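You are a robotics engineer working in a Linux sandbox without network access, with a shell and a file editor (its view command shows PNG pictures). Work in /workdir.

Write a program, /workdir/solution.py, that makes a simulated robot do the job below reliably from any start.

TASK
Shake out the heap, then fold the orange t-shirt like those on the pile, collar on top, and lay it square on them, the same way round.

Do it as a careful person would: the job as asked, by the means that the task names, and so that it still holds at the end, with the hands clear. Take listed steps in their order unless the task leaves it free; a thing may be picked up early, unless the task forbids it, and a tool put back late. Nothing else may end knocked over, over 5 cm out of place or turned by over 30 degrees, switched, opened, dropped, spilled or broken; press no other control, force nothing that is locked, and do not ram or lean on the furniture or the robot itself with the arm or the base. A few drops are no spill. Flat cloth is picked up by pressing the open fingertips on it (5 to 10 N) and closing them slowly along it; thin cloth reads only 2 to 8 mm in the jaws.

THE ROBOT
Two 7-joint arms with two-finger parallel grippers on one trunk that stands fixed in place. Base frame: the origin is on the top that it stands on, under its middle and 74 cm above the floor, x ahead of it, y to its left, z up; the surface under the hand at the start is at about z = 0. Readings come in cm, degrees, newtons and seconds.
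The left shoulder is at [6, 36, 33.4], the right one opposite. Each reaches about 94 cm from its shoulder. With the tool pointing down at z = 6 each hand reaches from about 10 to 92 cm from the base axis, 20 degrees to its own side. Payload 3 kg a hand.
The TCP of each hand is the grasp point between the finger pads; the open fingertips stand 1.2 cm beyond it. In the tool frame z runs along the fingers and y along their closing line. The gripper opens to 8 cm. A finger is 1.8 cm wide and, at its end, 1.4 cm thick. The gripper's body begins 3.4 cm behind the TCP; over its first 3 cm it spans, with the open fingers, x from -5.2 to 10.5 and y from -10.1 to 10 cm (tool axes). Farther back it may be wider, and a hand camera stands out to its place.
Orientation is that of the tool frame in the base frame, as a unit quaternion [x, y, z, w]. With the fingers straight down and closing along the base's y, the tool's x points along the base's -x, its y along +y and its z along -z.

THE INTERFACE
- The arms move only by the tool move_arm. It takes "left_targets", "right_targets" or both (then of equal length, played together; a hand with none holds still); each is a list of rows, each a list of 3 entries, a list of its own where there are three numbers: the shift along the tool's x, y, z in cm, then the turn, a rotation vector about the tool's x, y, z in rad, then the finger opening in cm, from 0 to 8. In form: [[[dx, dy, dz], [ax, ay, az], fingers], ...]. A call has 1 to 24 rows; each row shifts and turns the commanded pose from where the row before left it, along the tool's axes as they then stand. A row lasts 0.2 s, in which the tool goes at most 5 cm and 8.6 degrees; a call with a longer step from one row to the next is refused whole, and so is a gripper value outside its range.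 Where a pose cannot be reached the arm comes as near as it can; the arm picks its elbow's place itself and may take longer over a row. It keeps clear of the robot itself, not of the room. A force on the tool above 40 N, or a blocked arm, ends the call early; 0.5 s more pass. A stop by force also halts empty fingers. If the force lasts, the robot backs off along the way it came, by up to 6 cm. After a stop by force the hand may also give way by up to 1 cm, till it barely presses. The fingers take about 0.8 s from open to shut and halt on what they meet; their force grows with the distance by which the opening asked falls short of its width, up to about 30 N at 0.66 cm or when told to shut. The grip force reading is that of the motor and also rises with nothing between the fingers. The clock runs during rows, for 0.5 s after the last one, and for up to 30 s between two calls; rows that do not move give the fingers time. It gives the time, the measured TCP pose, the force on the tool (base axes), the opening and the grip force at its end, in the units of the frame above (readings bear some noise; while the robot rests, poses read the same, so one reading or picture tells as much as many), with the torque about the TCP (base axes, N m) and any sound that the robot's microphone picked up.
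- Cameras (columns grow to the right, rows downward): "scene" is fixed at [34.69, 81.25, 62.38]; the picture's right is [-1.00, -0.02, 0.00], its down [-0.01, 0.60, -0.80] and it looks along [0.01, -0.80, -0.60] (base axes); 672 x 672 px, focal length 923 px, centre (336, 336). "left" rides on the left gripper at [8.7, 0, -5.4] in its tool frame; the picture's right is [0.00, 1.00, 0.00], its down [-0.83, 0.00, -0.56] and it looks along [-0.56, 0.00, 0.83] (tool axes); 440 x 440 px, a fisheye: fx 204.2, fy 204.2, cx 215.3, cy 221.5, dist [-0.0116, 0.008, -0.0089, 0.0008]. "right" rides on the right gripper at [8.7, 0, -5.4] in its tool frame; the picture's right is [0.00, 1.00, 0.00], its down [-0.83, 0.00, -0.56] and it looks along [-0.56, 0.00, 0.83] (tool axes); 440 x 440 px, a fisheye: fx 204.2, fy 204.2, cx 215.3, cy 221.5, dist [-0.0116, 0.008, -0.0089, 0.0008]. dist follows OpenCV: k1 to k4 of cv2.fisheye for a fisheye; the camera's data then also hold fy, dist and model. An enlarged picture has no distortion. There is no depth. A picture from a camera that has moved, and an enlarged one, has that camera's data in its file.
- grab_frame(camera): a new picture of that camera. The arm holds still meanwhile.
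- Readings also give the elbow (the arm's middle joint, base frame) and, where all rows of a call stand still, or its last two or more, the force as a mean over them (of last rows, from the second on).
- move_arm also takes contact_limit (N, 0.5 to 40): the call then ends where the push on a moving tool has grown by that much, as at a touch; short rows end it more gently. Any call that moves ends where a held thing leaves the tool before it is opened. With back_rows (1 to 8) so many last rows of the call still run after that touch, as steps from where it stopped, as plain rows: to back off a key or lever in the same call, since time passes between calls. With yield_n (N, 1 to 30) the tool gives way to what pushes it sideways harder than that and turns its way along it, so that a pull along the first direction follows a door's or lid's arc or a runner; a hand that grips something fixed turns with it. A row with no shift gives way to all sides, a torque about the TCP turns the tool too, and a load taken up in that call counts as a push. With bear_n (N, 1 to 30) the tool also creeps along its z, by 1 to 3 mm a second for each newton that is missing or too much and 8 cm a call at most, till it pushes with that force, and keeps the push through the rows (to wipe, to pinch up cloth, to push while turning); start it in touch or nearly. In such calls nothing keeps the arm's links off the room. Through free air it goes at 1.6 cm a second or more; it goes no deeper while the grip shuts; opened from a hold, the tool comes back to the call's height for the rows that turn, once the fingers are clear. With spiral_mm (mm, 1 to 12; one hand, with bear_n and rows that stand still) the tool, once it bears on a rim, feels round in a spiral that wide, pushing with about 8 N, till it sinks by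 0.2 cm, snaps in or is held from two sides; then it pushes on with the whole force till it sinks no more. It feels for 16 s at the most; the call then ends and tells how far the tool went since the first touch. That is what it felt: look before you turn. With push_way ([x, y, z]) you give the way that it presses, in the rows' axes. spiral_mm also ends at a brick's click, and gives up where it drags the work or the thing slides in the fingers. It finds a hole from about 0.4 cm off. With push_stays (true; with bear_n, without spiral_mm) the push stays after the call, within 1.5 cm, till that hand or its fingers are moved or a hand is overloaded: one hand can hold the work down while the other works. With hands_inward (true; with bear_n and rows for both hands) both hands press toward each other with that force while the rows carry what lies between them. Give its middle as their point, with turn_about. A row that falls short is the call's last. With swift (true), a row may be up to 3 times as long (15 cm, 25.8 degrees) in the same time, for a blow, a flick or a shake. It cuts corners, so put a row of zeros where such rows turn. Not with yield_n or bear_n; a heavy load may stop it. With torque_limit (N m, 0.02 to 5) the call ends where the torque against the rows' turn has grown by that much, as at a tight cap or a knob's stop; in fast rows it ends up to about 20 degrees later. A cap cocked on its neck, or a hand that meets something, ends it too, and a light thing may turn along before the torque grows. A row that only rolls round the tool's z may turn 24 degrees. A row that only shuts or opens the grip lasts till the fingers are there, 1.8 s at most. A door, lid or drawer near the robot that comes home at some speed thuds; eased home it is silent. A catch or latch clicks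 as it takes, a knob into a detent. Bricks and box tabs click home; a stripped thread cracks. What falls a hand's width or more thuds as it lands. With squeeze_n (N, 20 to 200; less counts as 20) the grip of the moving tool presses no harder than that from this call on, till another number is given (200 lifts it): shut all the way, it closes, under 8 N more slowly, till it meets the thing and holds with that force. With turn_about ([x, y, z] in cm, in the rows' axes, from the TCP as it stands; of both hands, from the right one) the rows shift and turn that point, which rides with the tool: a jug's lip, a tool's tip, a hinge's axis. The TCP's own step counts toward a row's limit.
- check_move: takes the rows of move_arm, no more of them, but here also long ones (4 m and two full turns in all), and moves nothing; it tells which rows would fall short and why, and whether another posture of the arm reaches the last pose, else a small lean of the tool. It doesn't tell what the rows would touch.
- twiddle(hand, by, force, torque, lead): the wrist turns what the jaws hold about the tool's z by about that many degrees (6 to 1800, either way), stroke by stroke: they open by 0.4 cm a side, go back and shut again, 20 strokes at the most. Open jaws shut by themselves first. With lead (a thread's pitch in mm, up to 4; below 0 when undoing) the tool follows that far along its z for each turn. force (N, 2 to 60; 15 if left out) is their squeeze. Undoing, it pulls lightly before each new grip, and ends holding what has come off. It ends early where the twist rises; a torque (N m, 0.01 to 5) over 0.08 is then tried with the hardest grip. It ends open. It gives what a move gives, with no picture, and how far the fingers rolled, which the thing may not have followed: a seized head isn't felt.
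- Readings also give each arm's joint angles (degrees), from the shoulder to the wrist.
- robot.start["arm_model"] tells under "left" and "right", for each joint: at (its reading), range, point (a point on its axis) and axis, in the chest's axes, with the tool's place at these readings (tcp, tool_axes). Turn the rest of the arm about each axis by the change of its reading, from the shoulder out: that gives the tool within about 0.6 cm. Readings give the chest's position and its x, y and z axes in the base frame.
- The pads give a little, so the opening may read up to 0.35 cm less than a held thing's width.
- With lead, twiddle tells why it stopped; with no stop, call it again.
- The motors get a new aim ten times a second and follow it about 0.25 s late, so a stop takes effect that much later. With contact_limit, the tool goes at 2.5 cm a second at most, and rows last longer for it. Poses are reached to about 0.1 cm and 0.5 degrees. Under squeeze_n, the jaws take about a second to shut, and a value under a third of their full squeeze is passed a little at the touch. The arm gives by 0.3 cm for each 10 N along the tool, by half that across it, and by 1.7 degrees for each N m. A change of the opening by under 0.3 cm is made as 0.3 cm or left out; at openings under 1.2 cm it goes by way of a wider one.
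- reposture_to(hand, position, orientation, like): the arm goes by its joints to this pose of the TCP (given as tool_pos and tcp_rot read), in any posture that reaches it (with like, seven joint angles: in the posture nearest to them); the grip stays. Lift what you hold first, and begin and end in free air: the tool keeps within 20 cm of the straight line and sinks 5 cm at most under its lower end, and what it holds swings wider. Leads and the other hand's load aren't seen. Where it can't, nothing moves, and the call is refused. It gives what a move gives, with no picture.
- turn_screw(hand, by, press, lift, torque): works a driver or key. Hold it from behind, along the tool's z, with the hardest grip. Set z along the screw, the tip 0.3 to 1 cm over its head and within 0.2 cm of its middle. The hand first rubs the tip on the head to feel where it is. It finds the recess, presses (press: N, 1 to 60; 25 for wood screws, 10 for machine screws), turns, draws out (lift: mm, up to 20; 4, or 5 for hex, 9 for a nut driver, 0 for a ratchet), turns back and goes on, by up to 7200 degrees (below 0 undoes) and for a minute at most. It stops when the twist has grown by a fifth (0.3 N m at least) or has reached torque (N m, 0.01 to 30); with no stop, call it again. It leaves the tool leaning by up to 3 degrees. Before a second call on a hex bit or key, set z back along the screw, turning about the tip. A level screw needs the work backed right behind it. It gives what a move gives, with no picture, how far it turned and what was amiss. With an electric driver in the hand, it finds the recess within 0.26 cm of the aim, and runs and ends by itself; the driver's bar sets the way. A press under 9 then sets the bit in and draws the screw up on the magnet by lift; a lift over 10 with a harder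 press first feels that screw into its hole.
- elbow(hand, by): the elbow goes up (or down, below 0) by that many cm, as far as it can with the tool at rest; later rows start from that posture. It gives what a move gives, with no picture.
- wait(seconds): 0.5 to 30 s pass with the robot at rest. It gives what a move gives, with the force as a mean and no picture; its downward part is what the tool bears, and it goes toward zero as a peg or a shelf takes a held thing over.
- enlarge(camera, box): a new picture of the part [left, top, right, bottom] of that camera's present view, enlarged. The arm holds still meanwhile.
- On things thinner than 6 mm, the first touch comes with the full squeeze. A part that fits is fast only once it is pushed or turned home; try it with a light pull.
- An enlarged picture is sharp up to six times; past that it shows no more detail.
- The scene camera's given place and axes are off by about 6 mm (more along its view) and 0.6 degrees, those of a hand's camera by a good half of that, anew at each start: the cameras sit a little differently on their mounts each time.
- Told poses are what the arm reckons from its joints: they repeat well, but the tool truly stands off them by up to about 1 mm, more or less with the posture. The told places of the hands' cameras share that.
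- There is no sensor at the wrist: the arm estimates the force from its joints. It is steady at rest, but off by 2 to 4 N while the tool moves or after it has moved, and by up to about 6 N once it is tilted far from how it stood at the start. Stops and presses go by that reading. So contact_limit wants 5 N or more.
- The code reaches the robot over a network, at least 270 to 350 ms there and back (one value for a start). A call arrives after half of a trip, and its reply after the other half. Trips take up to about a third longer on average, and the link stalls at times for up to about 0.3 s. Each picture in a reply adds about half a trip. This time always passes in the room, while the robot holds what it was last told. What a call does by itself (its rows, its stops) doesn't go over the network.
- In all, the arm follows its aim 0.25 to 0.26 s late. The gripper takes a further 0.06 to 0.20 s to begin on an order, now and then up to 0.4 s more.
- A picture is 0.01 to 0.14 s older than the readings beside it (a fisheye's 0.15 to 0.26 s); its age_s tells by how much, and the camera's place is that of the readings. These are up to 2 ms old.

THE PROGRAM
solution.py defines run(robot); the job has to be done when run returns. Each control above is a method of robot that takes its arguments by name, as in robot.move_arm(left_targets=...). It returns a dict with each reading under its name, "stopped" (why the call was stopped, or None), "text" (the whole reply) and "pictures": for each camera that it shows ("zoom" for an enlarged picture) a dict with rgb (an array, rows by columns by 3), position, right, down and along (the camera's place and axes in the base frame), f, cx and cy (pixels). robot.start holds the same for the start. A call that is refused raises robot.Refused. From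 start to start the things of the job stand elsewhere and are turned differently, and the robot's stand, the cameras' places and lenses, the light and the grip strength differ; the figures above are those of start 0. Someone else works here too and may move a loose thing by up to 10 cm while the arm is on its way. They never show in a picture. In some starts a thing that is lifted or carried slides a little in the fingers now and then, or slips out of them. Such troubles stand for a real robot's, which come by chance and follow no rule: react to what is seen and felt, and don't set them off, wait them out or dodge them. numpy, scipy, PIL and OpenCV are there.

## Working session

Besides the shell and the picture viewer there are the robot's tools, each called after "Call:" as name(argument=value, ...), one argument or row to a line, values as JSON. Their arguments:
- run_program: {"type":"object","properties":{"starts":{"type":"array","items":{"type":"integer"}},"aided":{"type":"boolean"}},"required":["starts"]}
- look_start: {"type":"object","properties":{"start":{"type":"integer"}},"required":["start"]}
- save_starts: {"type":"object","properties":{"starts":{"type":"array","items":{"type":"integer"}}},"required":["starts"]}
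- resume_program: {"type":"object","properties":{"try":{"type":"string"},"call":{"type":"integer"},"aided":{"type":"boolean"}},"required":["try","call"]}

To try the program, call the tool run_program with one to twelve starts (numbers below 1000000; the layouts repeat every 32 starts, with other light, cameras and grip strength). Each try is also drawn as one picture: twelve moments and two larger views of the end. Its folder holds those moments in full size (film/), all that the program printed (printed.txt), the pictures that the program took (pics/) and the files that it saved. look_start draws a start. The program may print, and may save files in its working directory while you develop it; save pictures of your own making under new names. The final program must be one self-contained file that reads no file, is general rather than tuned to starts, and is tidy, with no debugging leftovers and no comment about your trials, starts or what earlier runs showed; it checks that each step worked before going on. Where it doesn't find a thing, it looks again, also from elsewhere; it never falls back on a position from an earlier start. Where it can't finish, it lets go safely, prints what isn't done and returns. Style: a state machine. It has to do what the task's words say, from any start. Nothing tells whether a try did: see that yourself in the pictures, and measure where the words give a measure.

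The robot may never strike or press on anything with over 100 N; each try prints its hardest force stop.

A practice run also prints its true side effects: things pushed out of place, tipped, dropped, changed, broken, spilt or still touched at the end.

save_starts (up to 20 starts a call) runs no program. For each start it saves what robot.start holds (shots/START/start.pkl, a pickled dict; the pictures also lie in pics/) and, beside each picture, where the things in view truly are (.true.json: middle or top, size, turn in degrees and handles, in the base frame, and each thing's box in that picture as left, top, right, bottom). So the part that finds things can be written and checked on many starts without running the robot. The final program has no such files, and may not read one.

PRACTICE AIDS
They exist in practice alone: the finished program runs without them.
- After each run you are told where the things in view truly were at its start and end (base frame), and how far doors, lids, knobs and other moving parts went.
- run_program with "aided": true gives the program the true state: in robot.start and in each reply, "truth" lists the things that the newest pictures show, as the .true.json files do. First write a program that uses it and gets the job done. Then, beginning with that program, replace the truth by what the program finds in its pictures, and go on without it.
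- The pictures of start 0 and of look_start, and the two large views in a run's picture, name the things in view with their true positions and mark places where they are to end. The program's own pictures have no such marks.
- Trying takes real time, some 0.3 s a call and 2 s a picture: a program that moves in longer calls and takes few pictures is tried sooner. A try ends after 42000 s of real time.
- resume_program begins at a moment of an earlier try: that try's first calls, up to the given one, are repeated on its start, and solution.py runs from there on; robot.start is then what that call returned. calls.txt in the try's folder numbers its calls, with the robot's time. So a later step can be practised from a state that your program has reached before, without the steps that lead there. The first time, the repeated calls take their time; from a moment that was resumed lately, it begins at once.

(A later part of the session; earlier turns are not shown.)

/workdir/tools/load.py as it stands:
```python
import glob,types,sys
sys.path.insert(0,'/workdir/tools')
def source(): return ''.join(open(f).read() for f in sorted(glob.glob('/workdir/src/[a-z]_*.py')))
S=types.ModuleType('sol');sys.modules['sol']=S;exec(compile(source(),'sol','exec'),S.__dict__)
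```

```bash
cd /workdir && cat src/b_vision.py
```

```text
# ---------------------------------------------------------------- seeing

def project(camera, points):
    """Pixel columns and rows of base-frame points; far outside where they can't be seen."""
    rays = np.asarray(points, float) - camera["position"]
    x, y, z = (rays @ np.asarray(camera[axis]) for axis in ("right", "down", "along"))
    if camera.get("model") == "fisheye":
        radius = np.hypot(x, y) + 1e-9
        angle = np.arctan2(radius, z)
        bent = angle * np.polyval([*camera["dist"][::-1], 1.0], angle ** 2) / radius
        u, v, unseen = camera["f"] * bent * x, camera["fy"] * bent * y, angle > 1.05
    else:
        depth = np.maximum(z, 1e-6)
        u, v, unseen = camera["f"] * x / depth, camera["f"] * y / depth, z <= 0
    return np.where(unseen, -1e3, u + camera["cx"]), np.where(unseen, -1e3, v + camera["cy"])


class PlanView:
    """A picture redrawn as seen from straight above, true for things at one height.

    Rows run along x, columns along y. Colours are judged against the bare table's.
    """
    SCALE = 6.0

    def __init__(self, picture, height, box, table_colour=None):
        x0, x1, y0, y1 = box
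        self.origin = vec(x0, y0)
        self.xs = np.arange(x0, x1, 1 / self.SCALE)
        self.ys = np.arange(y0, y1, 1 / self.SCALE)
        x, y = np.meshgrid(self.xs, self.ys, indexing="ij")
        u, v = project(picture, np.stack([x, y, np.full_like(x, height)], -1))
        rows, columns = picture["rgb"].shape[:2]
        self.seen = (u >= 0) & (v >= 0) & (u <= columns - 1) & (v <= rows - 1)
        self.rgb = cv2.remap(np.ascontiguousarray(picture["rgb"]), u.astype("f4"), v.astype("f4"),
                             cv2.INTER_LINEAR, borderMode=cv2.BORDER_REPLICATE)
        smooth = cv2.GaussianBlur(self.rgb.astype("f4"), (0, 0), 1.0) + 2
        self.table_colour = np.median(smooth[self.seen], 0) if table_colour is None else table_colour
        self.red, self.green, self.blue = np.moveaxis(np.log(smooth / self.table_colour), -1, 0)

    def orange(self):
        return self.seen & (self.red - self.green > 0.42)

    def yellow(self):
        return self.seen & (self.green - self.blue > 0.55) & (self.red - self.green < 0.42)

    def teal(self):
        return self.seen & (self.green - (self.red + self.blue) / 2 > 0.085) & (self.red < self.green - 0.06)

    def places(self, mask):
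        return self.origin + np.argwhere(mask) / self.SCALE

    def pixels(self, places):
        return (np.asarray(places) - self.origin) * self.SCALE

    def blobs(self, mask, least_area):
        """The connected patches of a mask, largest first, without holes or specks."""
        disc = cv2.getStructuringElement(cv2.MORPH_ELLIPSE, (3, 3))
        mask = cv2.morphologyEx(mask.astype("u1"), cv2.MORPH_OPEN, disc)
        mask = cv2.morphologyEx(mask, cv2.MORPH_CLOSE, disc, iterations=2)
        contours, _ = cv2.findContours(mask, cv2.RETR_EXTERNAL, cv2.CHAIN_APPROX_NONE)
        shapes = [Shape(self, contour) for contour in contours
                  if cv2.contourArea(contour) > least_area * self.SCALE ** 2]
        return sorted(shapes, key=lambda shape: -shape.area)


class Shape:
    """A patch in a plan view, with its outline running anticlockwise in even steps."""
    STEP = 0.25

    def __init__(self, view, contour):
        self.view = view
        self.mask = cv2.drawContours(np.zeros(view.seen.shape, "u1"), [contour], 0, 1, -1) > 0
        self.points = view.places(self.mask)
        self.area = len(self.points) / view.SCALE ** 2
        self.centre = self.points.mean(0)
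        line = view.origin + contour[:, 0, ::-1] / view.SCALE
        if cv2.contourArea(line.astype("f4"), oriented=True) < 0:
            line = line[::-1]
        line = ndimage.gaussian_filter1d(line, 1.5, axis=0, mode="wrap")
        line = np.vstack([line, line[:1]])
        run = np.r_[0, np.cumsum(np.linalg.norm(np.diff(line, axis=0), axis=1))]
        even = np.arange(0, run[-1], self.STEP)
        self.outline = np.stack([np.interp(even, run, line[:, k]) for k in (0, 1)], 1)
        inside, outside = ndimage.distance_transform_edt(self.mask), ndimage.distance_transform_edt(~self.mask)
        self.depths = (inside - outside - np.where(self.mask, 0.5, -0.5)) / view.SCALE

    def depth(self, places):
        """How far inside the outline the places lie (below 0: outside)."""
        pixels = self.view.pixels(places)
        return ndimage.map_coordinates(self.depths, np.atleast_2d(pixels).T, order=1, mode="nearest")

    def along(self, distance):
        """For each outline point, the point that far on along the outline."""
        return np.roll(self.outline, -round(distance / self.STEP), axis=0)

    def turning(self, reach):
        """How sharply the outline bends at each point, judged over that reach; convex is above 0."""
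        before, after = self.outline - self.along(-reach), self.along(reach) - self.outline
        cross = before[:, 0] * after[:, 1] - before[:, 1] * after[:, 0]
        return np.degrees(np.arctan2(cross, (before * after).sum(1)))

    def corners(self, reach=3.0, least_turn=45.0):
        """Indices of the outline's convex corners."""
        turning = self.turning(reach)
        peak = ndimage.maximum_filter1d(turning, 2 * round(reach / self.STEP) + 1, mode="wrap")
        return np.flatnonzero((turning >= peak) & (turning > least_turn))

    def inward(self, corner, reach=6.0):
        """The way from a corner into the cloth behind it."""
        return unit(self.points[np.linalg.norm(self.points - corner, axis=1) < reach].mean(0) - corner)

    def farthest(self, way):
        return self.outline[np.argmax(self.outline @ way)]


@dataclass
class Box:
    """A folded shirt's footprint; forward points to its collar."""
    centre: np.ndarray
    forward: np.ndarray
    length: float
    width: float

    def place(self, ahead, aside):
        return self.centre + ahead * self.forward + aside * left_of(self.forward)

    def local(self, places):
        return (np.asarray(places)[..., :2] - self.centre) @ np.stack([self.forward, left_of(self.forward)], 1)

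    def excess(self, places):
        """How far the farthest of these places lies outside the box."""
        return float(np.max(np.abs(self.local(places)) - vec(self.length, self.width) / 2))

    def covers(self, place):
        return self.excess(place) < 0

    def corners(self):
        return np.array([self.place(a * self.length / 2, b * self.width / 2) for a in (1, -1) for b in (1, -1)])


def box_around(shape, forward):
    """The box round a folded shirt, squared up with its two long sides."""
    forward = unit(forward)
    for _ in range(3):
        axes = np.stack([forward, left_of(forward)], 1)
        ahead, aside = ((shape.outline - shape.centre) @ axes).T
        middle = np.abs(ahead - (ahead.max() + ahead.min()) / 2) < 0.33 * np.ptp(ahead)
        sides = [np.polyfit(ahead[middle & half], aside[middle & half], 1) for half in (aside > 0, aside < 0)]
        (slope_left, left), (slope_right, right) = sides
        forward = unit(forward + (slope_left + slope_right) / 2 * left_of(forward))
    core = np.abs(aside - (left + right) / 2) < 0.4 * (left - right)
    front, back = ahead.max(), np.median(ahead[core & (ahead < 0)])
    centre = shape.centre + axes @ [(front + back) / 2, (left + right) / 2]
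    return Box(centre, axes[:, 0], front - back, left - right)


def find_pile(view):
    """The top shirt of the pile. Its collar is at the end where the shoulders cut the corners off."""
    shapes = view.blobs(view.teal(), 250)
    if not shapes:
        return None
    shape = shapes[0]
    _, (a, b), angle = cv2.minAreaRect(shape.outline.astype("f4"))
    axis = heading(angle if a > b else angle + 90)
    ahead = shape.points @ axis
    if np.sum(ahead > ahead.max() - 1.5) > np.sum(ahead < ahead.min() + 1.5):
        axis = -axis
    box = box_around(shape, axis)
    return box if shape.area > 0.85 * box.length * box.width else None


def table_end(view, axis, way):
    """Where the blue top gives way to wall or floor, going along a base axis (way: 1 or -1)."""
    things = ndimage.binary_dilation(view.orange() | view.teal() | (view.green < -0.9), iterations=4)
    pallor = np.ma.array(2 * (view.red - view.blue) + view.green, mask=things | ~view.seen)
    profile = np.ma.median(pallor, axis=1 - axis).filled(np.nan)[::way]
    places = (view.xs, view.ys)[axis][::way]
    step = np.nan_to_num(profile[10:] - profile[:-10])
    if step.max() < 0.35:
        return None
    first = np.argmax(step > 0.35)
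    near = profile[first:first + 22]
    return float(places[first + np.argmax(near > (near[0] + np.nanmedian(near[-6:])) / 2)])


@dataclass
class Hem:
    """A straight, square end as wide as the shirt. up points from it into the shirt."""
    middle: np.ndarray
    up: np.ndarray
    width: float
    error: float = 0.0
    length: float = SHIRT_LENGTH    # of the cloth from there to the collar


def find_hems(shape):
    """The outline's ends that look like the hem, best first."""
    outline, hems = shape.outline, []
    corners = shape.corners(3.0, 40)
    for i in corners:
        for j in corners:
            edge = np.roll(outline, -i, axis=0)[:(j - i) % len(outline) + 1]
            if not 24 < np.linalg.norm(edge[-1] - edge[0]) < 35 or len(edge) * Shape.STEP > 40:
                continue
            core = edge[10:-10]
            way = np.linalg.svd(core - core.mean(0), full_matrices=False)[2][0]
            way = way * np.sign(way @ (edge[-1] - edge[0]))
            axes = np.stack([way, left_of(way)], 1)
            steps = np.arange(10, 30)
            first, second = ((outline[k % len(outline)] - core.mean(0)) @ axes for k in (i - steps, j + steps))
            if min(first[-1, 1], second[-1, 1]) < 5.0:
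                continue
            low, high = np.median(first[:, 0]), np.median(second[:, 0])
            ends = [core.mean(0) + side * way for side in (low, high)]
            error = (np.abs((core - core.mean(0)) @ axes[:, 1]).max() + np.ptp(first[:, 0]) / 2
                     + np.ptp(second[:, 0]) / 2 + abs(high - low - 2 * SHIRT_HALF_WIDTH) / 2
                     + np.maximum(-shape.depth(ends) - 0.8, 0).sum())
            hems.append(Hem((ends[0] + ends[1]) / 2, axes[:, 1], high - low, error))
    return sorted(hems, key=lambda hem: hem.error)


@dataclass
class Spread:
    """The shirt lying straight: the middle between its collar's points, and the way to its hem."""
    top: np.ndarray
    down: np.ndarray
    length: float = SHIRT_LENGTH
    collar_shows: bool = False

    def place(self, down, aside):
        return self.top + np.multiply.outer(down, self.down) + np.multiply.outer(aside, left_of(self.down))

    def local(self, places):
        return ((np.asarray(places) - self.top) @ np.stack([self.down, left_of(self.down)], 1)).T


def find_collar(shape, down):
    """The middle between the collar's two points: a shallow notch at the top end, between sloping shoulders."""
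    hull = cv2.convexHull(shape.outline.astype("f4"))[:, 0].astype(float)
    notches = []
    for a, b in zip(hull, np.roll(hull, -1, axis=0)):
        middle, inward = (a + b) / 2, left_of(unit(b - a))
        notch = -shape.depth(middle)[0]
        shoulders = -shape.depth([middle + 8 * way * unit(b - a) for way in (1, -1)])
        if 6.5 < np.linalg.norm(b - a) < 11.5 and inward @ down > 0.9 and 0.25 < notch < 1.8 and shoulders.min() > 0.7:
            notches.append((notch, middle))
    return max(notches, key=lambda found: found[0])[1] if notches else None


def fit_spread(shape, guess, offset=0.0):
    """Finds the collar, and aims the middle line from there between the sides at the far end.

    offset tells how far the middle between the sides lies to the left of the shirt's own middle.
    """
    collar = find_collar(shape, guess.down)
    down, aside = guess.local(shape.points)
    top = collar
    if collar is None:
        top = guess.place(down.min(), 0 if guess.collar_shows else aside[down < down.min() + 3].mean())
    lower = np.abs(down - down.max() + 6.5) < 3
    end = guess.place(down[lower].mean(), aside[lower].mean() - offset)
    spread = Spread(top, unit(end - top), collar_shows=guess.collar_shows or collar is not None)
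    down, aside = spread.local(shape.outline)
    return replace(spread, length=float(np.median(down[down > down.max() - 3])))


def shows_print(shape):
    return np.sum(shape.view.yellow() & ndimage.binary_erosion(shape.mask, iterations=4)) > 1.5 * PlanView.SCALE ** 2


def far_ends(shape):
    """The two points of the outline that lie farthest apart, the left one first."""
    hull = cv2.convexHull(shape.outline.astype("f4"))[:, 0].astype(float)
    apart = np.linalg.norm(hull[:, None] - hull[None], axis=2)
    ends = hull[list(np.unravel_index(apart.argmax(), apart.shape))]
    return ends[np.argsort(-ends[:, 1])]


def next_ends(shape):
    """For a shirt that was laid out askew: the corner that hung lowest, and the held end farther from it."""
    turning = shape.turning(3.0)
    lowest = shape.outline[np.argmax(0.08 * turning - shape.outline[:, 0])]
    held = max((shape.farthest(vec(0.8, side)) for side in (1, -1)), key=lambda end: np.linalg.norm(end - lowest))
    return np.array(sorted([lowest, held], key=lambda end: -end[1]))


def flaps(shape):
    """Sharp corners that stand out of the outline, as cuffs do, best first.

    Each comes with the way along its straighter edge and the way from that edge into the cloth.
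    """
    sharpness = np.minimum(shape.turning(2.0), shape.turning(4.0))
    found = []
    for index in shape.corners(2.0, 35):
        corner = shape.outline[index]
        edges = []
        for way in (1, -1):
            run = shape.outline[(index + way * np.arange(2, 28)) % len(shape.outline)]
            along = unit(run[-1] - run[0])
            edges.append((np.abs((run - run[0]) @ left_of(along)).max(), along, way * left_of(along)))
        _, along, inward = min(edges, key=lambda edge: edge[0])
        found.append((sharpness[index] + 3 * np.linalg.norm(corner - shape.centre), corner, along, inward))
    return [flap[1:] for flap in sorted(found, key=lambda flap: -flap[0])]
```

```bash
cd /workdir && cat tools/x_var.py && cat tools/hooks.py && cat tools/build.py && cat tools/mock.py && ls runs/025_start368 && cat runs/025_start368/notes.txt
```

```text
SWIFT_LAY = START in (381, 382, 353, 355, 368)
SHAKE_BY_HEM = START not in (361, 382, 352, 355, 366)
LOOSE = START in (381, 361, 352, 359, 355, 368)
say('variant swift', SWIFT_LAY, 'shake', SHAKE_BY_HEM, 'loose', LOOSE)
def setup(job, spy):
    inner = job.stack
    def stack():
        if LOOSE and not job.troubles: BALLS_APART[20, 20] -= 5
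        try: return inner()
        finally: BALLS_APART[20, 20] = 11.4
    job.stack = stack


# ======== dev hooks
import pickle, os, re, sys, time, copy
np.set_printoptions(precision=1, suppress=True, linewidth=200)
CFG = __CFG__
START = int(re.search(r'start(\d+)', os.getcwd()).group(1))
class Spy:
    def __init__(s, robot, n):
        s.r = robot; s.start = robot.start; s.Refused = robot.Refused; s.n = n; s.pics = []; s.tag = ''; s.t = 0; s.truth = None
    def __getattr__(s, name):
        def call(**kw):
            s.n += 1
            r = getattr(s.r, name)(**kw)
            s.t = r.get('time_s', s.t)
            for k, p in r.get('pictures', {}).items():
                s.truth = r.get('truth'); s.pics.append(dict(p, tag=s.tag, truth=s.truth, call=s.n, cam=kw.get('camera'), zoom=k == 'zoom'))
            if 'left_tool_pos' in r:
                extra = [k for k in r if 'short' in k or 'reach' in k or 'clear' in k or 'sound' in k or 'heard' in k]
                f = lambda v: ','.join('%.1f' % x for x in v)
                A = getattr(s, 'arms', None)
                open('log.txt', 'a').write(f"{s.n} {s.tag} {name} t={s.t} n={len(kw.get('left_targets') or kw.get('right_targets') or [])} " + ' '.join(
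                    f"{h[0].upper()}({f(r[h+'_tool_pos'])}) g{r[h+'_finger_gap']} F({f(r[h+'_contact_force'])}) J({','.join('%.0f'%x for x in r[h+'_joint angles'][:6])})" for h in HANDS)
                    + f" {r['stopped'] or ''} {[(k, r[k]) for k in extra] or ''}\n")
            return r
        return call
def say(*a):
    open('notes.txt', 'a').write(' '.join(str(x) for x in a) + '\n')
def shirt_truth(spy):
    for t in spy.truth or []:
        if t['name'].startswith('orange'): return t
class Stop(Exception): pass
def run(robot):
    res = CFG.get('resume')
    if res:
        d = pickle.load(open(f'/workdir/runs/{res[0]}/state{res[1]}.pkl', 'rb'))
        spy = Spy(robot, res[1]); now = robot.start; spy.start = d.pop('start'); job = Job(spy)
        first = d.pop('state'); job.arms.readings = d.pop('readings'); job.arms.aims = d.pop('aims'); job.room.__dict__.update(d.pop('room')); job.__dict__.update(thaw(d))
        job.room.pile = thaw(job.room.pile); job.arms.aims = thaw(job.arms.aims); first = CFG.get('first', first)
    else:
        spy = Spy(robot, 0); job = Job(spy); first = None
    t0 = time.time(); trail = []
    def wrap(name):
        inner = getattr(job, name)
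        def state():
            spy.tag = name
            d = {k: freeze(v) for k, v in job.__dict__.items() if k not in ('arms', 'room') and not callable(v)}
            d.update(start=spy.start, state=name, readings=job.arms.readings, aims=freeze(job.arms.aims), room=freeze(job.room.__dict__))
            pickle.dump(d, open(f'state{spy.n}.pkl', 'wb'))
            trail.append(f'{name}@{spy.n}')
            say('==', name, 'call', spy.n, 't', spy.t, 'real %.0f' % (time.time() - t0))
            if name in CFG.get('stop', ()) or sum(t.startswith(name + '@') for t in trail) > CFG.get('limit', {}).get(name, 99) or time.time() - t0 > CFG.get('real', 1e9): raise Stop
            try: return inner()
            except Trouble as e: say('   TROUBLE', e); raise
            finally:
                pickle.dump(spy.pics, open('pics.pkl', 'wb'))
                for k in ('ends', 'hem', 'spread', 'packet'):
                    if getattr(job, k, None) is not None and repr(getattr(job, k)) != seen.get(k): seen[k] = repr(getattr(job, k)); say('  ', k, re.sub(r'(\.\d\d)\d+', r'\1', seen[k]).replace('array', '').replace('np.float64', ''))
                t = shirt_truth(spy)
                if name == 'inspect_sides': say('   cuffs', [np.array(job.cuff(h)) for h in HANDS], 'over', [np.array(job.overhangs(h)).ravel() for h in HANDS])
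                if name in ('inspect_packet', 'check') and job.packet: say('   excess %.1f' % job.packet.excess(job.shirt.outline), 'off', job.room.pile.local(job.packet.centre), 'turn %.1f' % (bearing(job.packet.forward) - bearing(job.room.pile.forward)), 'pile %.1f %.1f' % (job.room.pile.length, job.room.pile.width))
                if t and name in job.LOOKING_STATES: say('   open', t['lies_open'], 'top', t['top_z'], 'neck', t.get('neck'))
        setattr(job, name, state)
    seen = {}
    for name in STATES: wrap(name)
    if 'setup' in globals(): setup(job, spy)
    try: job.run(first) if first else job.run()
    except Stop: pass
    print(' '.join(trail), 't', spy.t, 'real %.0f' % (time.time() - t0))
def freeze(v):
    if isinstance(v, dict): return {k: freeze(x) for k, x in v.items()}
    if type(v).__name__ == 'PlanView': return ('obj', 'PlanView', dict(origin=v.origin))
    if type(v).__name__ == 'Shape': return ('obj', 'Shape', freeze({k: (x.astype('f4') if k == 'depths' else x) for k, x in v.__dict__.items() if k not in ('mask',)}))
    if type(v).__name__ in ( 'Box', 'Aim', 'Hem', 'Spread'): return ('obj', type(v).__name__, freeze(v.__dict__))
    if isinstance(v, list): return [freeze(x) for x in v]
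    return v
def thaw(v):
    if isinstance(v, dict): return {k: thaw(x) for k, x in v.items()}
    if isinstance(v, list): return [thaw(x) for x in v]
    if isinstance(v, tuple) and len(v) == 3 and isinstance(v[0], str) and v[0] == 'obj':
        o = object.__new__(globals()[v[1]]); o.__dict__.update(thaw(v[2])); return o
    return v
STATES = ['survey', 'inspect', 'hang', 'shake_open', 'turn_over', 'inspect_sides', 'draw_sleeves', 'fold_side', 'fold_hem', 'inspect_packet', 'stack', 'check', 'recover', 'give_up']
import glob,sys
# build.py final | build.py "dict(stop=[..],resume=('013_start0',24))" [extra.py]
src=''.join(open(f).read() for f in sorted(glob.glob('/workdir/src/[a-z]_*.py')))
if sys.argv[1]!='final':
    src+=open('/workdir/tools/hooks.py').read().replace('__CFG__',sys.argv[1])
    for f in sys.argv[2:]: src+=open(f).read()
open('/workdir/solution.py','w').write(src);compile(src,'s','exec');print(len(src.split('\n')),'lines')
from load import S;from data import *;from layouts import WALL
import numpy as np,cv2,sys,time
from scipy.spatial.transform import Rotation as Rot
np.set_printoptions(precision=1,suppress=True,linewidth=200)
D=survey()
LEFT={**{i:55 for i in range(32)},4:60,8:60,10:60,21:60,7:65,14:65,18:65,30:65,16:70}
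HALF=[(0,.8),(3,.55),(5,0),(6,.7),(13.5,4.3),(23.5,10.5),(19.5,18.3),(15.6,17)]
def flat(L,l=None,r=None):
    side=lambda w:[(v,u) for u,v in HALF]+[(L,15.6)] if w is None else [(v,u) for u,v in HALF[:4]]+[(2.2,w),(L,w)]
    return np.array(side(l)+[(v,-u) for v,u in side(r)[::-1]])
PULL=True
class Mock:
    class Refused(Exception): pass
    def __init__(m,s):
        m.start=start(s);m.s=s;m.r={k:v for k,v in m.start.items() if k not in('pictures','arm_model')};m.rows=0;m.calls=0;m.log=[]
        m.tc={h:S.PlanView(m.start['pictures'][h],0,(22,48,-10,50)).table_colour for h in S.HANDS}
        v=S.PlanView(D[s][1],4,(10,WALL[s]-1,LEFT[s]-132,0),m.tc['right']);m.pile=v.blobs(v.teal(),200)[0].outline
        v=S.PlanView(D[s][1],8,(10,WALL[s]-1,LEFT[s]-132,0),m.tc['right']);m.pot=v.blobs(v.orange(),50)[0].outline
        t=thing(D[s][0],'orange');t0=thing(D[0][3],'orange');v=S.PlanView(D[0][3],.6,(20,64,10,54),S.PlanView(start(0)['pictures']['left'],0,(22,48,-10,50)).table_colour)
        o=v.blobs(v.orange(),100)[0].outline-t0['centre'][:2];a=np.radians(S.bearing(np.subtract(t['neck'],t['centre']))-S.bearing(np.subtract(t0['neck'],t0['centre'])))
        m.shirt=o@np.array([[np.cos(a),np.sin(a)],[-np.sin(a),np.cos(a)]])+t['centre'][:2];m.z=.6;m.print=False
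    def move_arm(m,left_targets=None,right_targets=None,**k):
        if m.job.trail: m.trail=list(m.job.trail)
        m.calls+=1;m.rows+=len(left_targets or right_targets);r=dict(m.r);f=3 if k.get('swift') else 1
        for h,rows in(('left',left_targets),('right',right_targets)):
            if not rows: continue
            assert len(rows)<=24
            p=np.array(r[h+'_tool_pos']);R=Rot.from_quat(r[h+'_tcp_rot'])
            for d,a,g in rows:
                assert np.linalg.norm(d)<=5*f and np.degrees(np.linalg.norm(a))<=8.6*f and 0<=g<=8,(d,a,g)
                p=p+R.apply(d);R=R*Rot.from_rotvec(a)
                if g>.35 and r[h+'_finger_gap']<.35: m.rel[h]=p.copy();m.log.append((m.job.state,'rel',h,p,R))
                r[h+'_finger_gap']=max(g,.3)
            if 'bear_n' in k: m.log.append((m.job.state,'pin',h,p,R))
            r[h+'_tool_pos']=p.tolist();r[h+'_tcp_rot']=R.as_quat().tolist();r[h+'_elbow']=[0,0,99]
        r['stopped']=None;m.r=r
        if m.rel: m.script();m.rel={}
        return r
    rel={}
    def script(m):
        st=m.job.state;c=np.mean(list(m.rel.values()),0)[:2]
        if st=='hang': m.shirt=c+np.array([(0,-2),(6,15),(6,32),(0,44),(-4,36),(-7,20)])
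        if st=='shake_open':
            x=m.trail[-3]['left'].place[0]+2.5;L=min(31,c[0]+4-x);m.shirt=np.array([x+L,c[1]])+np.array([(0,23),(3,22),(7,15.6),(L,15.6),(L,-15.6),(7,-15.6),(3,-22),(0,-23)])*[-1,1]
        if st=='turn_over':
            x=m.trail[5]['left'].place[0];tip=max(x+3,c[0]-38.3);m.L=min((43.3+c[0]-tip)/2,WALL[m.s]-3.5-tip);m.o=np.array([tip,c[1]-1]);m.shirt=m.o+flat(m.L)*[1,1];m.print=False;m.w={};m.T=x
            if PULL: m.shirt[:,1]=np.clip(m.shirt[:,1],c[1]-19.,c[1]+19.)
        if st=='fold_hem': m.shirt=m.o+flat(21.5,8.4,8.4)
        if st=='draw_sleeves': m.shirt=m.o+flat(m.L)
        if st=='fold_side': m.w[m.job.side]=8.3;m.crew=getattr(m,'crew','')+' '+''.join(h[0] for h in sorted(m.rel,key=lambda h:m.rel[h][0]));m.shirt=m.o+flat(m.L,m.w.get('left'),m.w.get('right'))
        if st=='stack': m.shirt=m.pile;m.z=5.7;m.print=True
    def elbow(m,**k): return m.r
    def reposture_to(m,**k): return m.r
    def wait(m,**k): return m.r
    def render(m,h):
        cam=m.job.arms.camera(h);u,v=np.meshgrid(np.arange(440.),np.arange(440.));x=(u-cam['cx'])/cam['f'];y=(v-cam['cy'])/cam['fy'];d=np.hypot(x,y)+1e-9;th=d*(1+.0116*d*d)
        ray=(np.sin(th)*x/d)[...,None]*cam['right']+(np.sin(th)*y/d)[...,None]*cam['down']+np.cos(th)[...,None]*cam['along']
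        hit=lambda z:cam['position'][:2]+ray[...,:2]*((z-cam['position'][2])/np.minimum(ray[...,2],-1e-3))[...,None]
        P=hit(0);im=np.ones((440,440,3));im[(P[...,0]>WALL[m.s])|(P[...,1]>LEFT[m.s])|(P[...,1]<LEFT[m.s]-133)]=(1.52,1.23,1)
        for poly,z,c in((m.pile,4,(1.1,1.33,1.15)),(m.pot,8,(1.3,.65,.4)),(m.shirt,m.z,(1.9,.95,.55))):
            T=cv2.fillPoly(np.zeros((1000,2000),'u1'),[((poly+[0,100])[:,::-1]*10).round().astype('i4')],1);Q=hit(z)
            im[cv2.remap(T,((Q[...,1]+100)*10).astype('f4'),(Q[...,0]*10).astype('f4'),0)>0]=c
        if m.print: im[np.linalg.norm(hit(0)-m.shirt.mean(0),axis=-1)<2]=(2,1.8,.5)
        return dict(cam,rgb=np.clip(im*m.tc[h],0,255).astype('u1'))
    def grab_frame(m,camera): m.calls+=1;return {'pictures':{camera:m.render(camera)}}
    def enlarge(m,camera,box): m.calls+=1;return {'pictures':{'zoom':m.render(camera)}}
def go(s,verbose=False):
    m=Mock(s);t=time.process_time();m.job=job=S.Job(m);trail=[]
    for n in ('survey', 'inspect', 'hang', 'shake_open', 'turn_over', 'inspect_sides', 'draw_sleeves', 'fold_side', 'fold_hem', 'inspect_packet', 'stack', 'check', 'recover', 'give_up'):
        if not hasattr(job,n): continue
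        def w(n=n,f=getattr(job,n)):
            job.state=n;trail.append(n[:6])
            if n=='recover' or len(trail)>26: raise KeyError
            return f()
        setattr(job,n,w)
    try: job.run()
    except KeyError: pass
    print(s,'wall',WALL[s],trail[-2:],len(trail),'T %.1f top %.0f,%.0f L %.0f'%(getattr(m,'T',0),*getattr(m,'o',(0,0)),getattr(m,'L',0)),getattr(m,'crew',''),'rows',m.rows,'calls',m.calls,'cpu %.0f'%(time.process_time()-t),'|',*['%s.%s.%s(%d,%d)'%(st[-4:],k,h[0],*l) for st,k,h,p,R in m.log for z in[-R.as_matrix()[:,2]] for l in[np.round(S.unit(z[:2])*np.degrees(np.arccos(min(z[2],1))))] if np.linalg.norm(l)>22])
    if verbose:
        for st,k,h,p,R in m.log: M=R.as_matrix();print('   ',st,k,h,p,'cam dir',M[:2,0],'lean',S.unit(-M[:2,2])*np.degrees(np.arccos(min(-M[2,2],1))))
if __name__=='__main__':
    ss=[int(a) for a in sys.argv[1:]] or range(32)
    for s in ss: go(s,len(ss)==1)
calls.txt
film
film.png
log.txt
notes.txt
pics
pics.pkl
printed.txt
solution.py
state0.pkl
state102.pkl
state16.pkl
state19.pkl
state26.pkl
state29.pkl
state36.pkl
state39.pkl
state48.pkl
state53.pkl
state59.pkl
state6.pkl
state62.pkl
state64.pkl
state66.pkl
state69.pkl
state71.pkl
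state74.pkl
state79.pkl
state82.pkl
state88.pkl
state9.pkl
state96.pkl
variant swift True shake True loose True
== survey call 0 t 0 real 0
   open 0.21 top 10.6 neck [48.5, 42.4, 0.2]
== inspect call 6 t 5.7 real 20
   open 0.21 top 10.6 neck [48.5, 42.4, 0.2]
== hang call 9 t 10.5 real 34
== inspect call 16 t 34.1 real 604
   ends ([[ 43.4,  36.8],
       [ 37.8, -10.5]])
   open 0.34 top 5.1 neck [33.7, 6.7, 0.7]
== shake_open call 19 t 37.4 real 618
== inspect call 26 t 61.2 real 1087
   ends ([[ 31.2,  14.3],
       [ 63. , -19.6]])
   open 0.63 top 3.3 neck [42.1, -9.7, 0.2]
== shake_open call 29 t 65.5 real 1101
== inspect call 36 t 94.9 real 1723
   hem Hem(middle=([30.3,  4.2]), up=([1., 0.]), width=(31.18), error=(0.33), length=43.0)
   open 0.7 top 2.9 neck [48.9, 4.2, 0.7]
== turn_over call 39 t 99.2 real 1738
   spread Spread(top=([15.7,  4.9]), down=([1., 0.]), length=43.0, collar_shows=False)
== inspect_sides call 48 t 133.4 real 2248
   spread Spread(top=([21.2,  3.8]), down=([1., 0.]), length=40.83, collar_shows=True)
   cuffs [array([13.4, 23.1]), array([13.5, 22.6])] over [array([13.4, 23.1, 38.3, 15.4]), array([13.5, 22.6, 38.3, 15.6])]
   open 0.91 top 3.0 neck [21.9, 3.8, 0.2]
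== fold_side call 53 t 142.2 real 2280
== inspect_sides call 59 t 158.8 real 2513
   spread Spread(top=([21.6,  4.4]), down=([ 1., -0.]), length=40.93, collar_shows=True)
   cuffs [array([13.5,  7.7]), array([13.5, 22.9])] over [array([], dtype=float64), array([13.5, 22.9, 38.5, 14.6])]
   open 0.66 top 4.7 neck [22.2, 4.3, 0.2]
== fold_side call 62 t 161.8 real 2530
   TROUBLE stopped in row 5 (left hand): the force on the tool passed its limit at 40 N (the readings are from after the stop); the commanded pose is now the measured one
== recover call 64 t 168.8 real 2563
== inspect_sides call 66 t 172.1 real 2610
   spread Spread(top=([21.6,  4.3]), down=([ 1., -0.]), length=40.96, collar_shows=True)
   cuffs [array([13.5,  7.8]), array([13.5, 22.9])] over [array([], dtype=float64), array([13.5, 22.9, 38.5, 14.8])]
   open 0.66 top 4.7 neck [22.2, 4.3, 0.2]
== fold_side call 69 t 175.9 real 2623
   TROUBLE a hand did not get to its place
== recover call 71 t 183.1 real 2641
== inspect_sides call 71 t 183.1 real 2641
   spread Spread(top=([21.6,  4.4]), down=([ 1., -0.]), length=40.96, collar_shows=True)
   cuffs [array([13.5,  7.8]), array([13.5, 22.9])] over [array([], dtype=float64), array([13.5, 22.9, 38.5, 14.7])]
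   open 0.66 top 4.7 neck [22.2, 4.3, 0.2]
== fold_side call 74 t 186.0 real 2652
== inspect_sides call 79 t 202.3 real 2868
   spread Spread(top=([21.7,  4.2]), down=([ 1., -0.]), length=41.36, collar_shows=True)
   cuffs [array([13.6,  8. ]), array([13.5,  8.2])] over [array([], dtype=float64), array([], dtype=float64)]
   open 0.44 top 4.4 neck [22.2, 4.2, 0.2]
== fold_hem call 82 t 205.5 real 2881
== inspect_packet call 88 t 226.5 real 3141
   packet Box(centre=([33.3,  4.1]), forward=([-1. , -0.1]), length=(21.88), width=(16.67))
   excess 1.1 off [-27.3  13.1] turn -136.7 pile 21.4 17.1
   open 0.23 top 6.8 neck [23.3, 3.8, 0.2]
== stack call 96 t 238.9 real 3185
== check call 102 t 263.1 real 3685
   packet Box(centre=([ 46.6, -23. ]), forward=([ 0.8, -0.6]), length=(21.60), width=(16.93))
   excess 0.5 off [-0.1  0.1] turn 3.0 pile 21.4 17.1
   open 0.25 top 8.9 neck [55.0, -28.6, 4.3]
```

```bash
cd /workdir && for d in runs/025_*; do s=${d##*start}; echo "== $s layout $((s%32)) $(head -1 $d/notes.txt)"; grep -A4 "== turn_over" $d/notes.txt | grep -E "spread|cuffs|TROUBLE" | sed 's/Spread//; s/over.*//' | cut -c1-130; done
```

```text
== 352 layout 0 variant swift False shake False loose True
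   spread (top=([13.4,  0.5]), down=([1., 0.]), length=43.0, collar_shows=False)
   spread (top=([22.2, -0.5]), down=([1., 0.]), length=37.62, collar_shows=True)
   spread (top=([17.4,  1.4]), down=([1., 0.]), length=43.0, collar_shows=False)
   spread (top=([21.5, -0.6]), down=([1., 0.]), length=38.28, collar_shows=True)
   cuffs [array([13.5, 18.9]), array([13.6, 19.2])] 
== 353 layout 1 variant swift True shake True loose False
   spread (top=([12.5,  0. ]), down=([1., 0.]), length=43.0, collar_shows=False)
   spread (top=([19.8, -5.7]), down=([1. , 0.1]), length=39.10, collar_shows=True)
   spread (top=([15.,  0.]), down=([1., 0.]), length=43.0, collar_shows=False)
   spread (top=([20. ,  0.6]), down=([ 1., -0.]), length=40.03, collar_shows=True)
   cuffs [array([13.5, 17.6]), array([13.4, 22.9])] 
== 355 layout 3 variant swift True shake False loose True
   TROUBLE a pinch came up empty
   TROUBLE a pinch came up empty
   TROUBLE a pinch came up empty
   TROUBLE a pinch came up empty
   TROUBLE a pinch came up empty
== 359 layout 7 variant swift False shake True loose True
   spread (top=([13.4,  3.5]), down=([1., 0.]), length=43.0, collar_shows=False)
   spread (top=([17.7, -3.8]), down=([1. , 0.2]), length=41.33, collar_shows=True)
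   cuffs [array([13.6, 22.8]), array([13.6, 18.1])] 
== 361 layout 9 variant swift False shake False loose True
   TROUBLE a pinch came up empty
   TROUBLE a pinch came up empty
   TROUBLE a pinch came up empty
== 362 layout 10 variant swift False shake True loose False
   TROUBLE stopped in row 8 (left hand): the arm was blocked (arm near the other arm); the commanded pose is now the measured one
   TROUBLE a hand did not get to its place
   TROUBLE stopped in row 8 (left hand): the arm was blocked (arm near the other arm); the commanded pose is now the measured one
   TROUBLE a hand did not get to its place
   TROUBLE a hand did not get to its place
== 363 layout 11 variant swift False shake True loose False
   spread (top=([12.,  0.]), down=([1., 0.]), length=43.0, collar_shows=False)
   spread (top=([11.9, -4.8]), down=([1. , 0.1]), length=33.54, collar_shows=True)
   TROUBLE a pinch came up empty
   TROUBLE a pinch came up empty
   TROUBLE a pinch came up empty
   TROUBLE the cloth slipped out of the fingers
   spread (top=([21.7, -3.7]), down=([0.8, 0.6]), length=28.49, collar_shows=True)
== 366 layout 14 variant swift False shake False loose False
   TROUBLE a pinch came up empty
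   spread (top=([15.7, 10.4]), down=([1., 0.]), length=43.0, collar_shows=False)
   spread (top=([24.1,  6.2]), down=([1. , 0.1]), length=37.91, collar_shows=True)
   cuffs [array([13.6, 19.3]), array([13.4, 17.5])] 
== 368 layout 16 variant swift True shake True loose True
   spread (top=([15.7,  4.9]), down=([1., 0.]), length=43.0, collar_shows=False)
   spread (top=([21.2,  3.8]), down=([1., 0.]), length=40.83, collar_shows=True)
   cuffs [array([13.4, 23.1]), array([13.5, 22.6])] 
== 374 layout 22 variant swift False shake True loose False
   spread (top=([15.7,  0. ]), down=([1., 0.]), length=43.0, collar_shows=False)
   spread (top=([22.2,  1.5]), down=([ 1., -0.]), length=39.68, collar_shows=True)
   spread (top=([17.,  0.]), down=([1., 0.]), length=43.0, collar_shows=False)
   spread (top=([23., -2.]), down=([1. , 0.1]), length=38.56, collar_shows=True)
   cuffs [array([13.6, 19.5]), array([13.5, 17. ])] 
== 381 layout 29 variant swift True shake True loose True
== 382 layout 30 variant swift True shake False loose False
   TROUBLE a pinch came up empty
   TROUBLE a pinch came up empty
   TROUBLE a pinch came up empty
   TROUBLE a hand did not get to its place
   spread (top=([15. , 13.7]), down=([1., 0.]), length=43.0, collar_shows=False)
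   spread (top=([9.9, 8.3]), down=([1. , 0.1]), length=38.61, collar_shows=True)
   spread (top=([12. , 13.7]), down=([1., 0.]), length=43.0, collar_shows=False)
   spread (top=([12.3, 14.1]), down=([ 1., -0.]), length=38.34, collar_shows=True)
   cuffs [array([13.5, 20.1]), array([13.6, 19.8])] 
```

```bash
cd /workdir && python3 tools/rows.py 025 368 381 382 353 355 s=3.2 box=2,72,-32,40 tags=inspect,inspect_sides,inspect_packet per=8 grid=0 && echo ok
```

```text
(1120, 1840, 3)
ok
```

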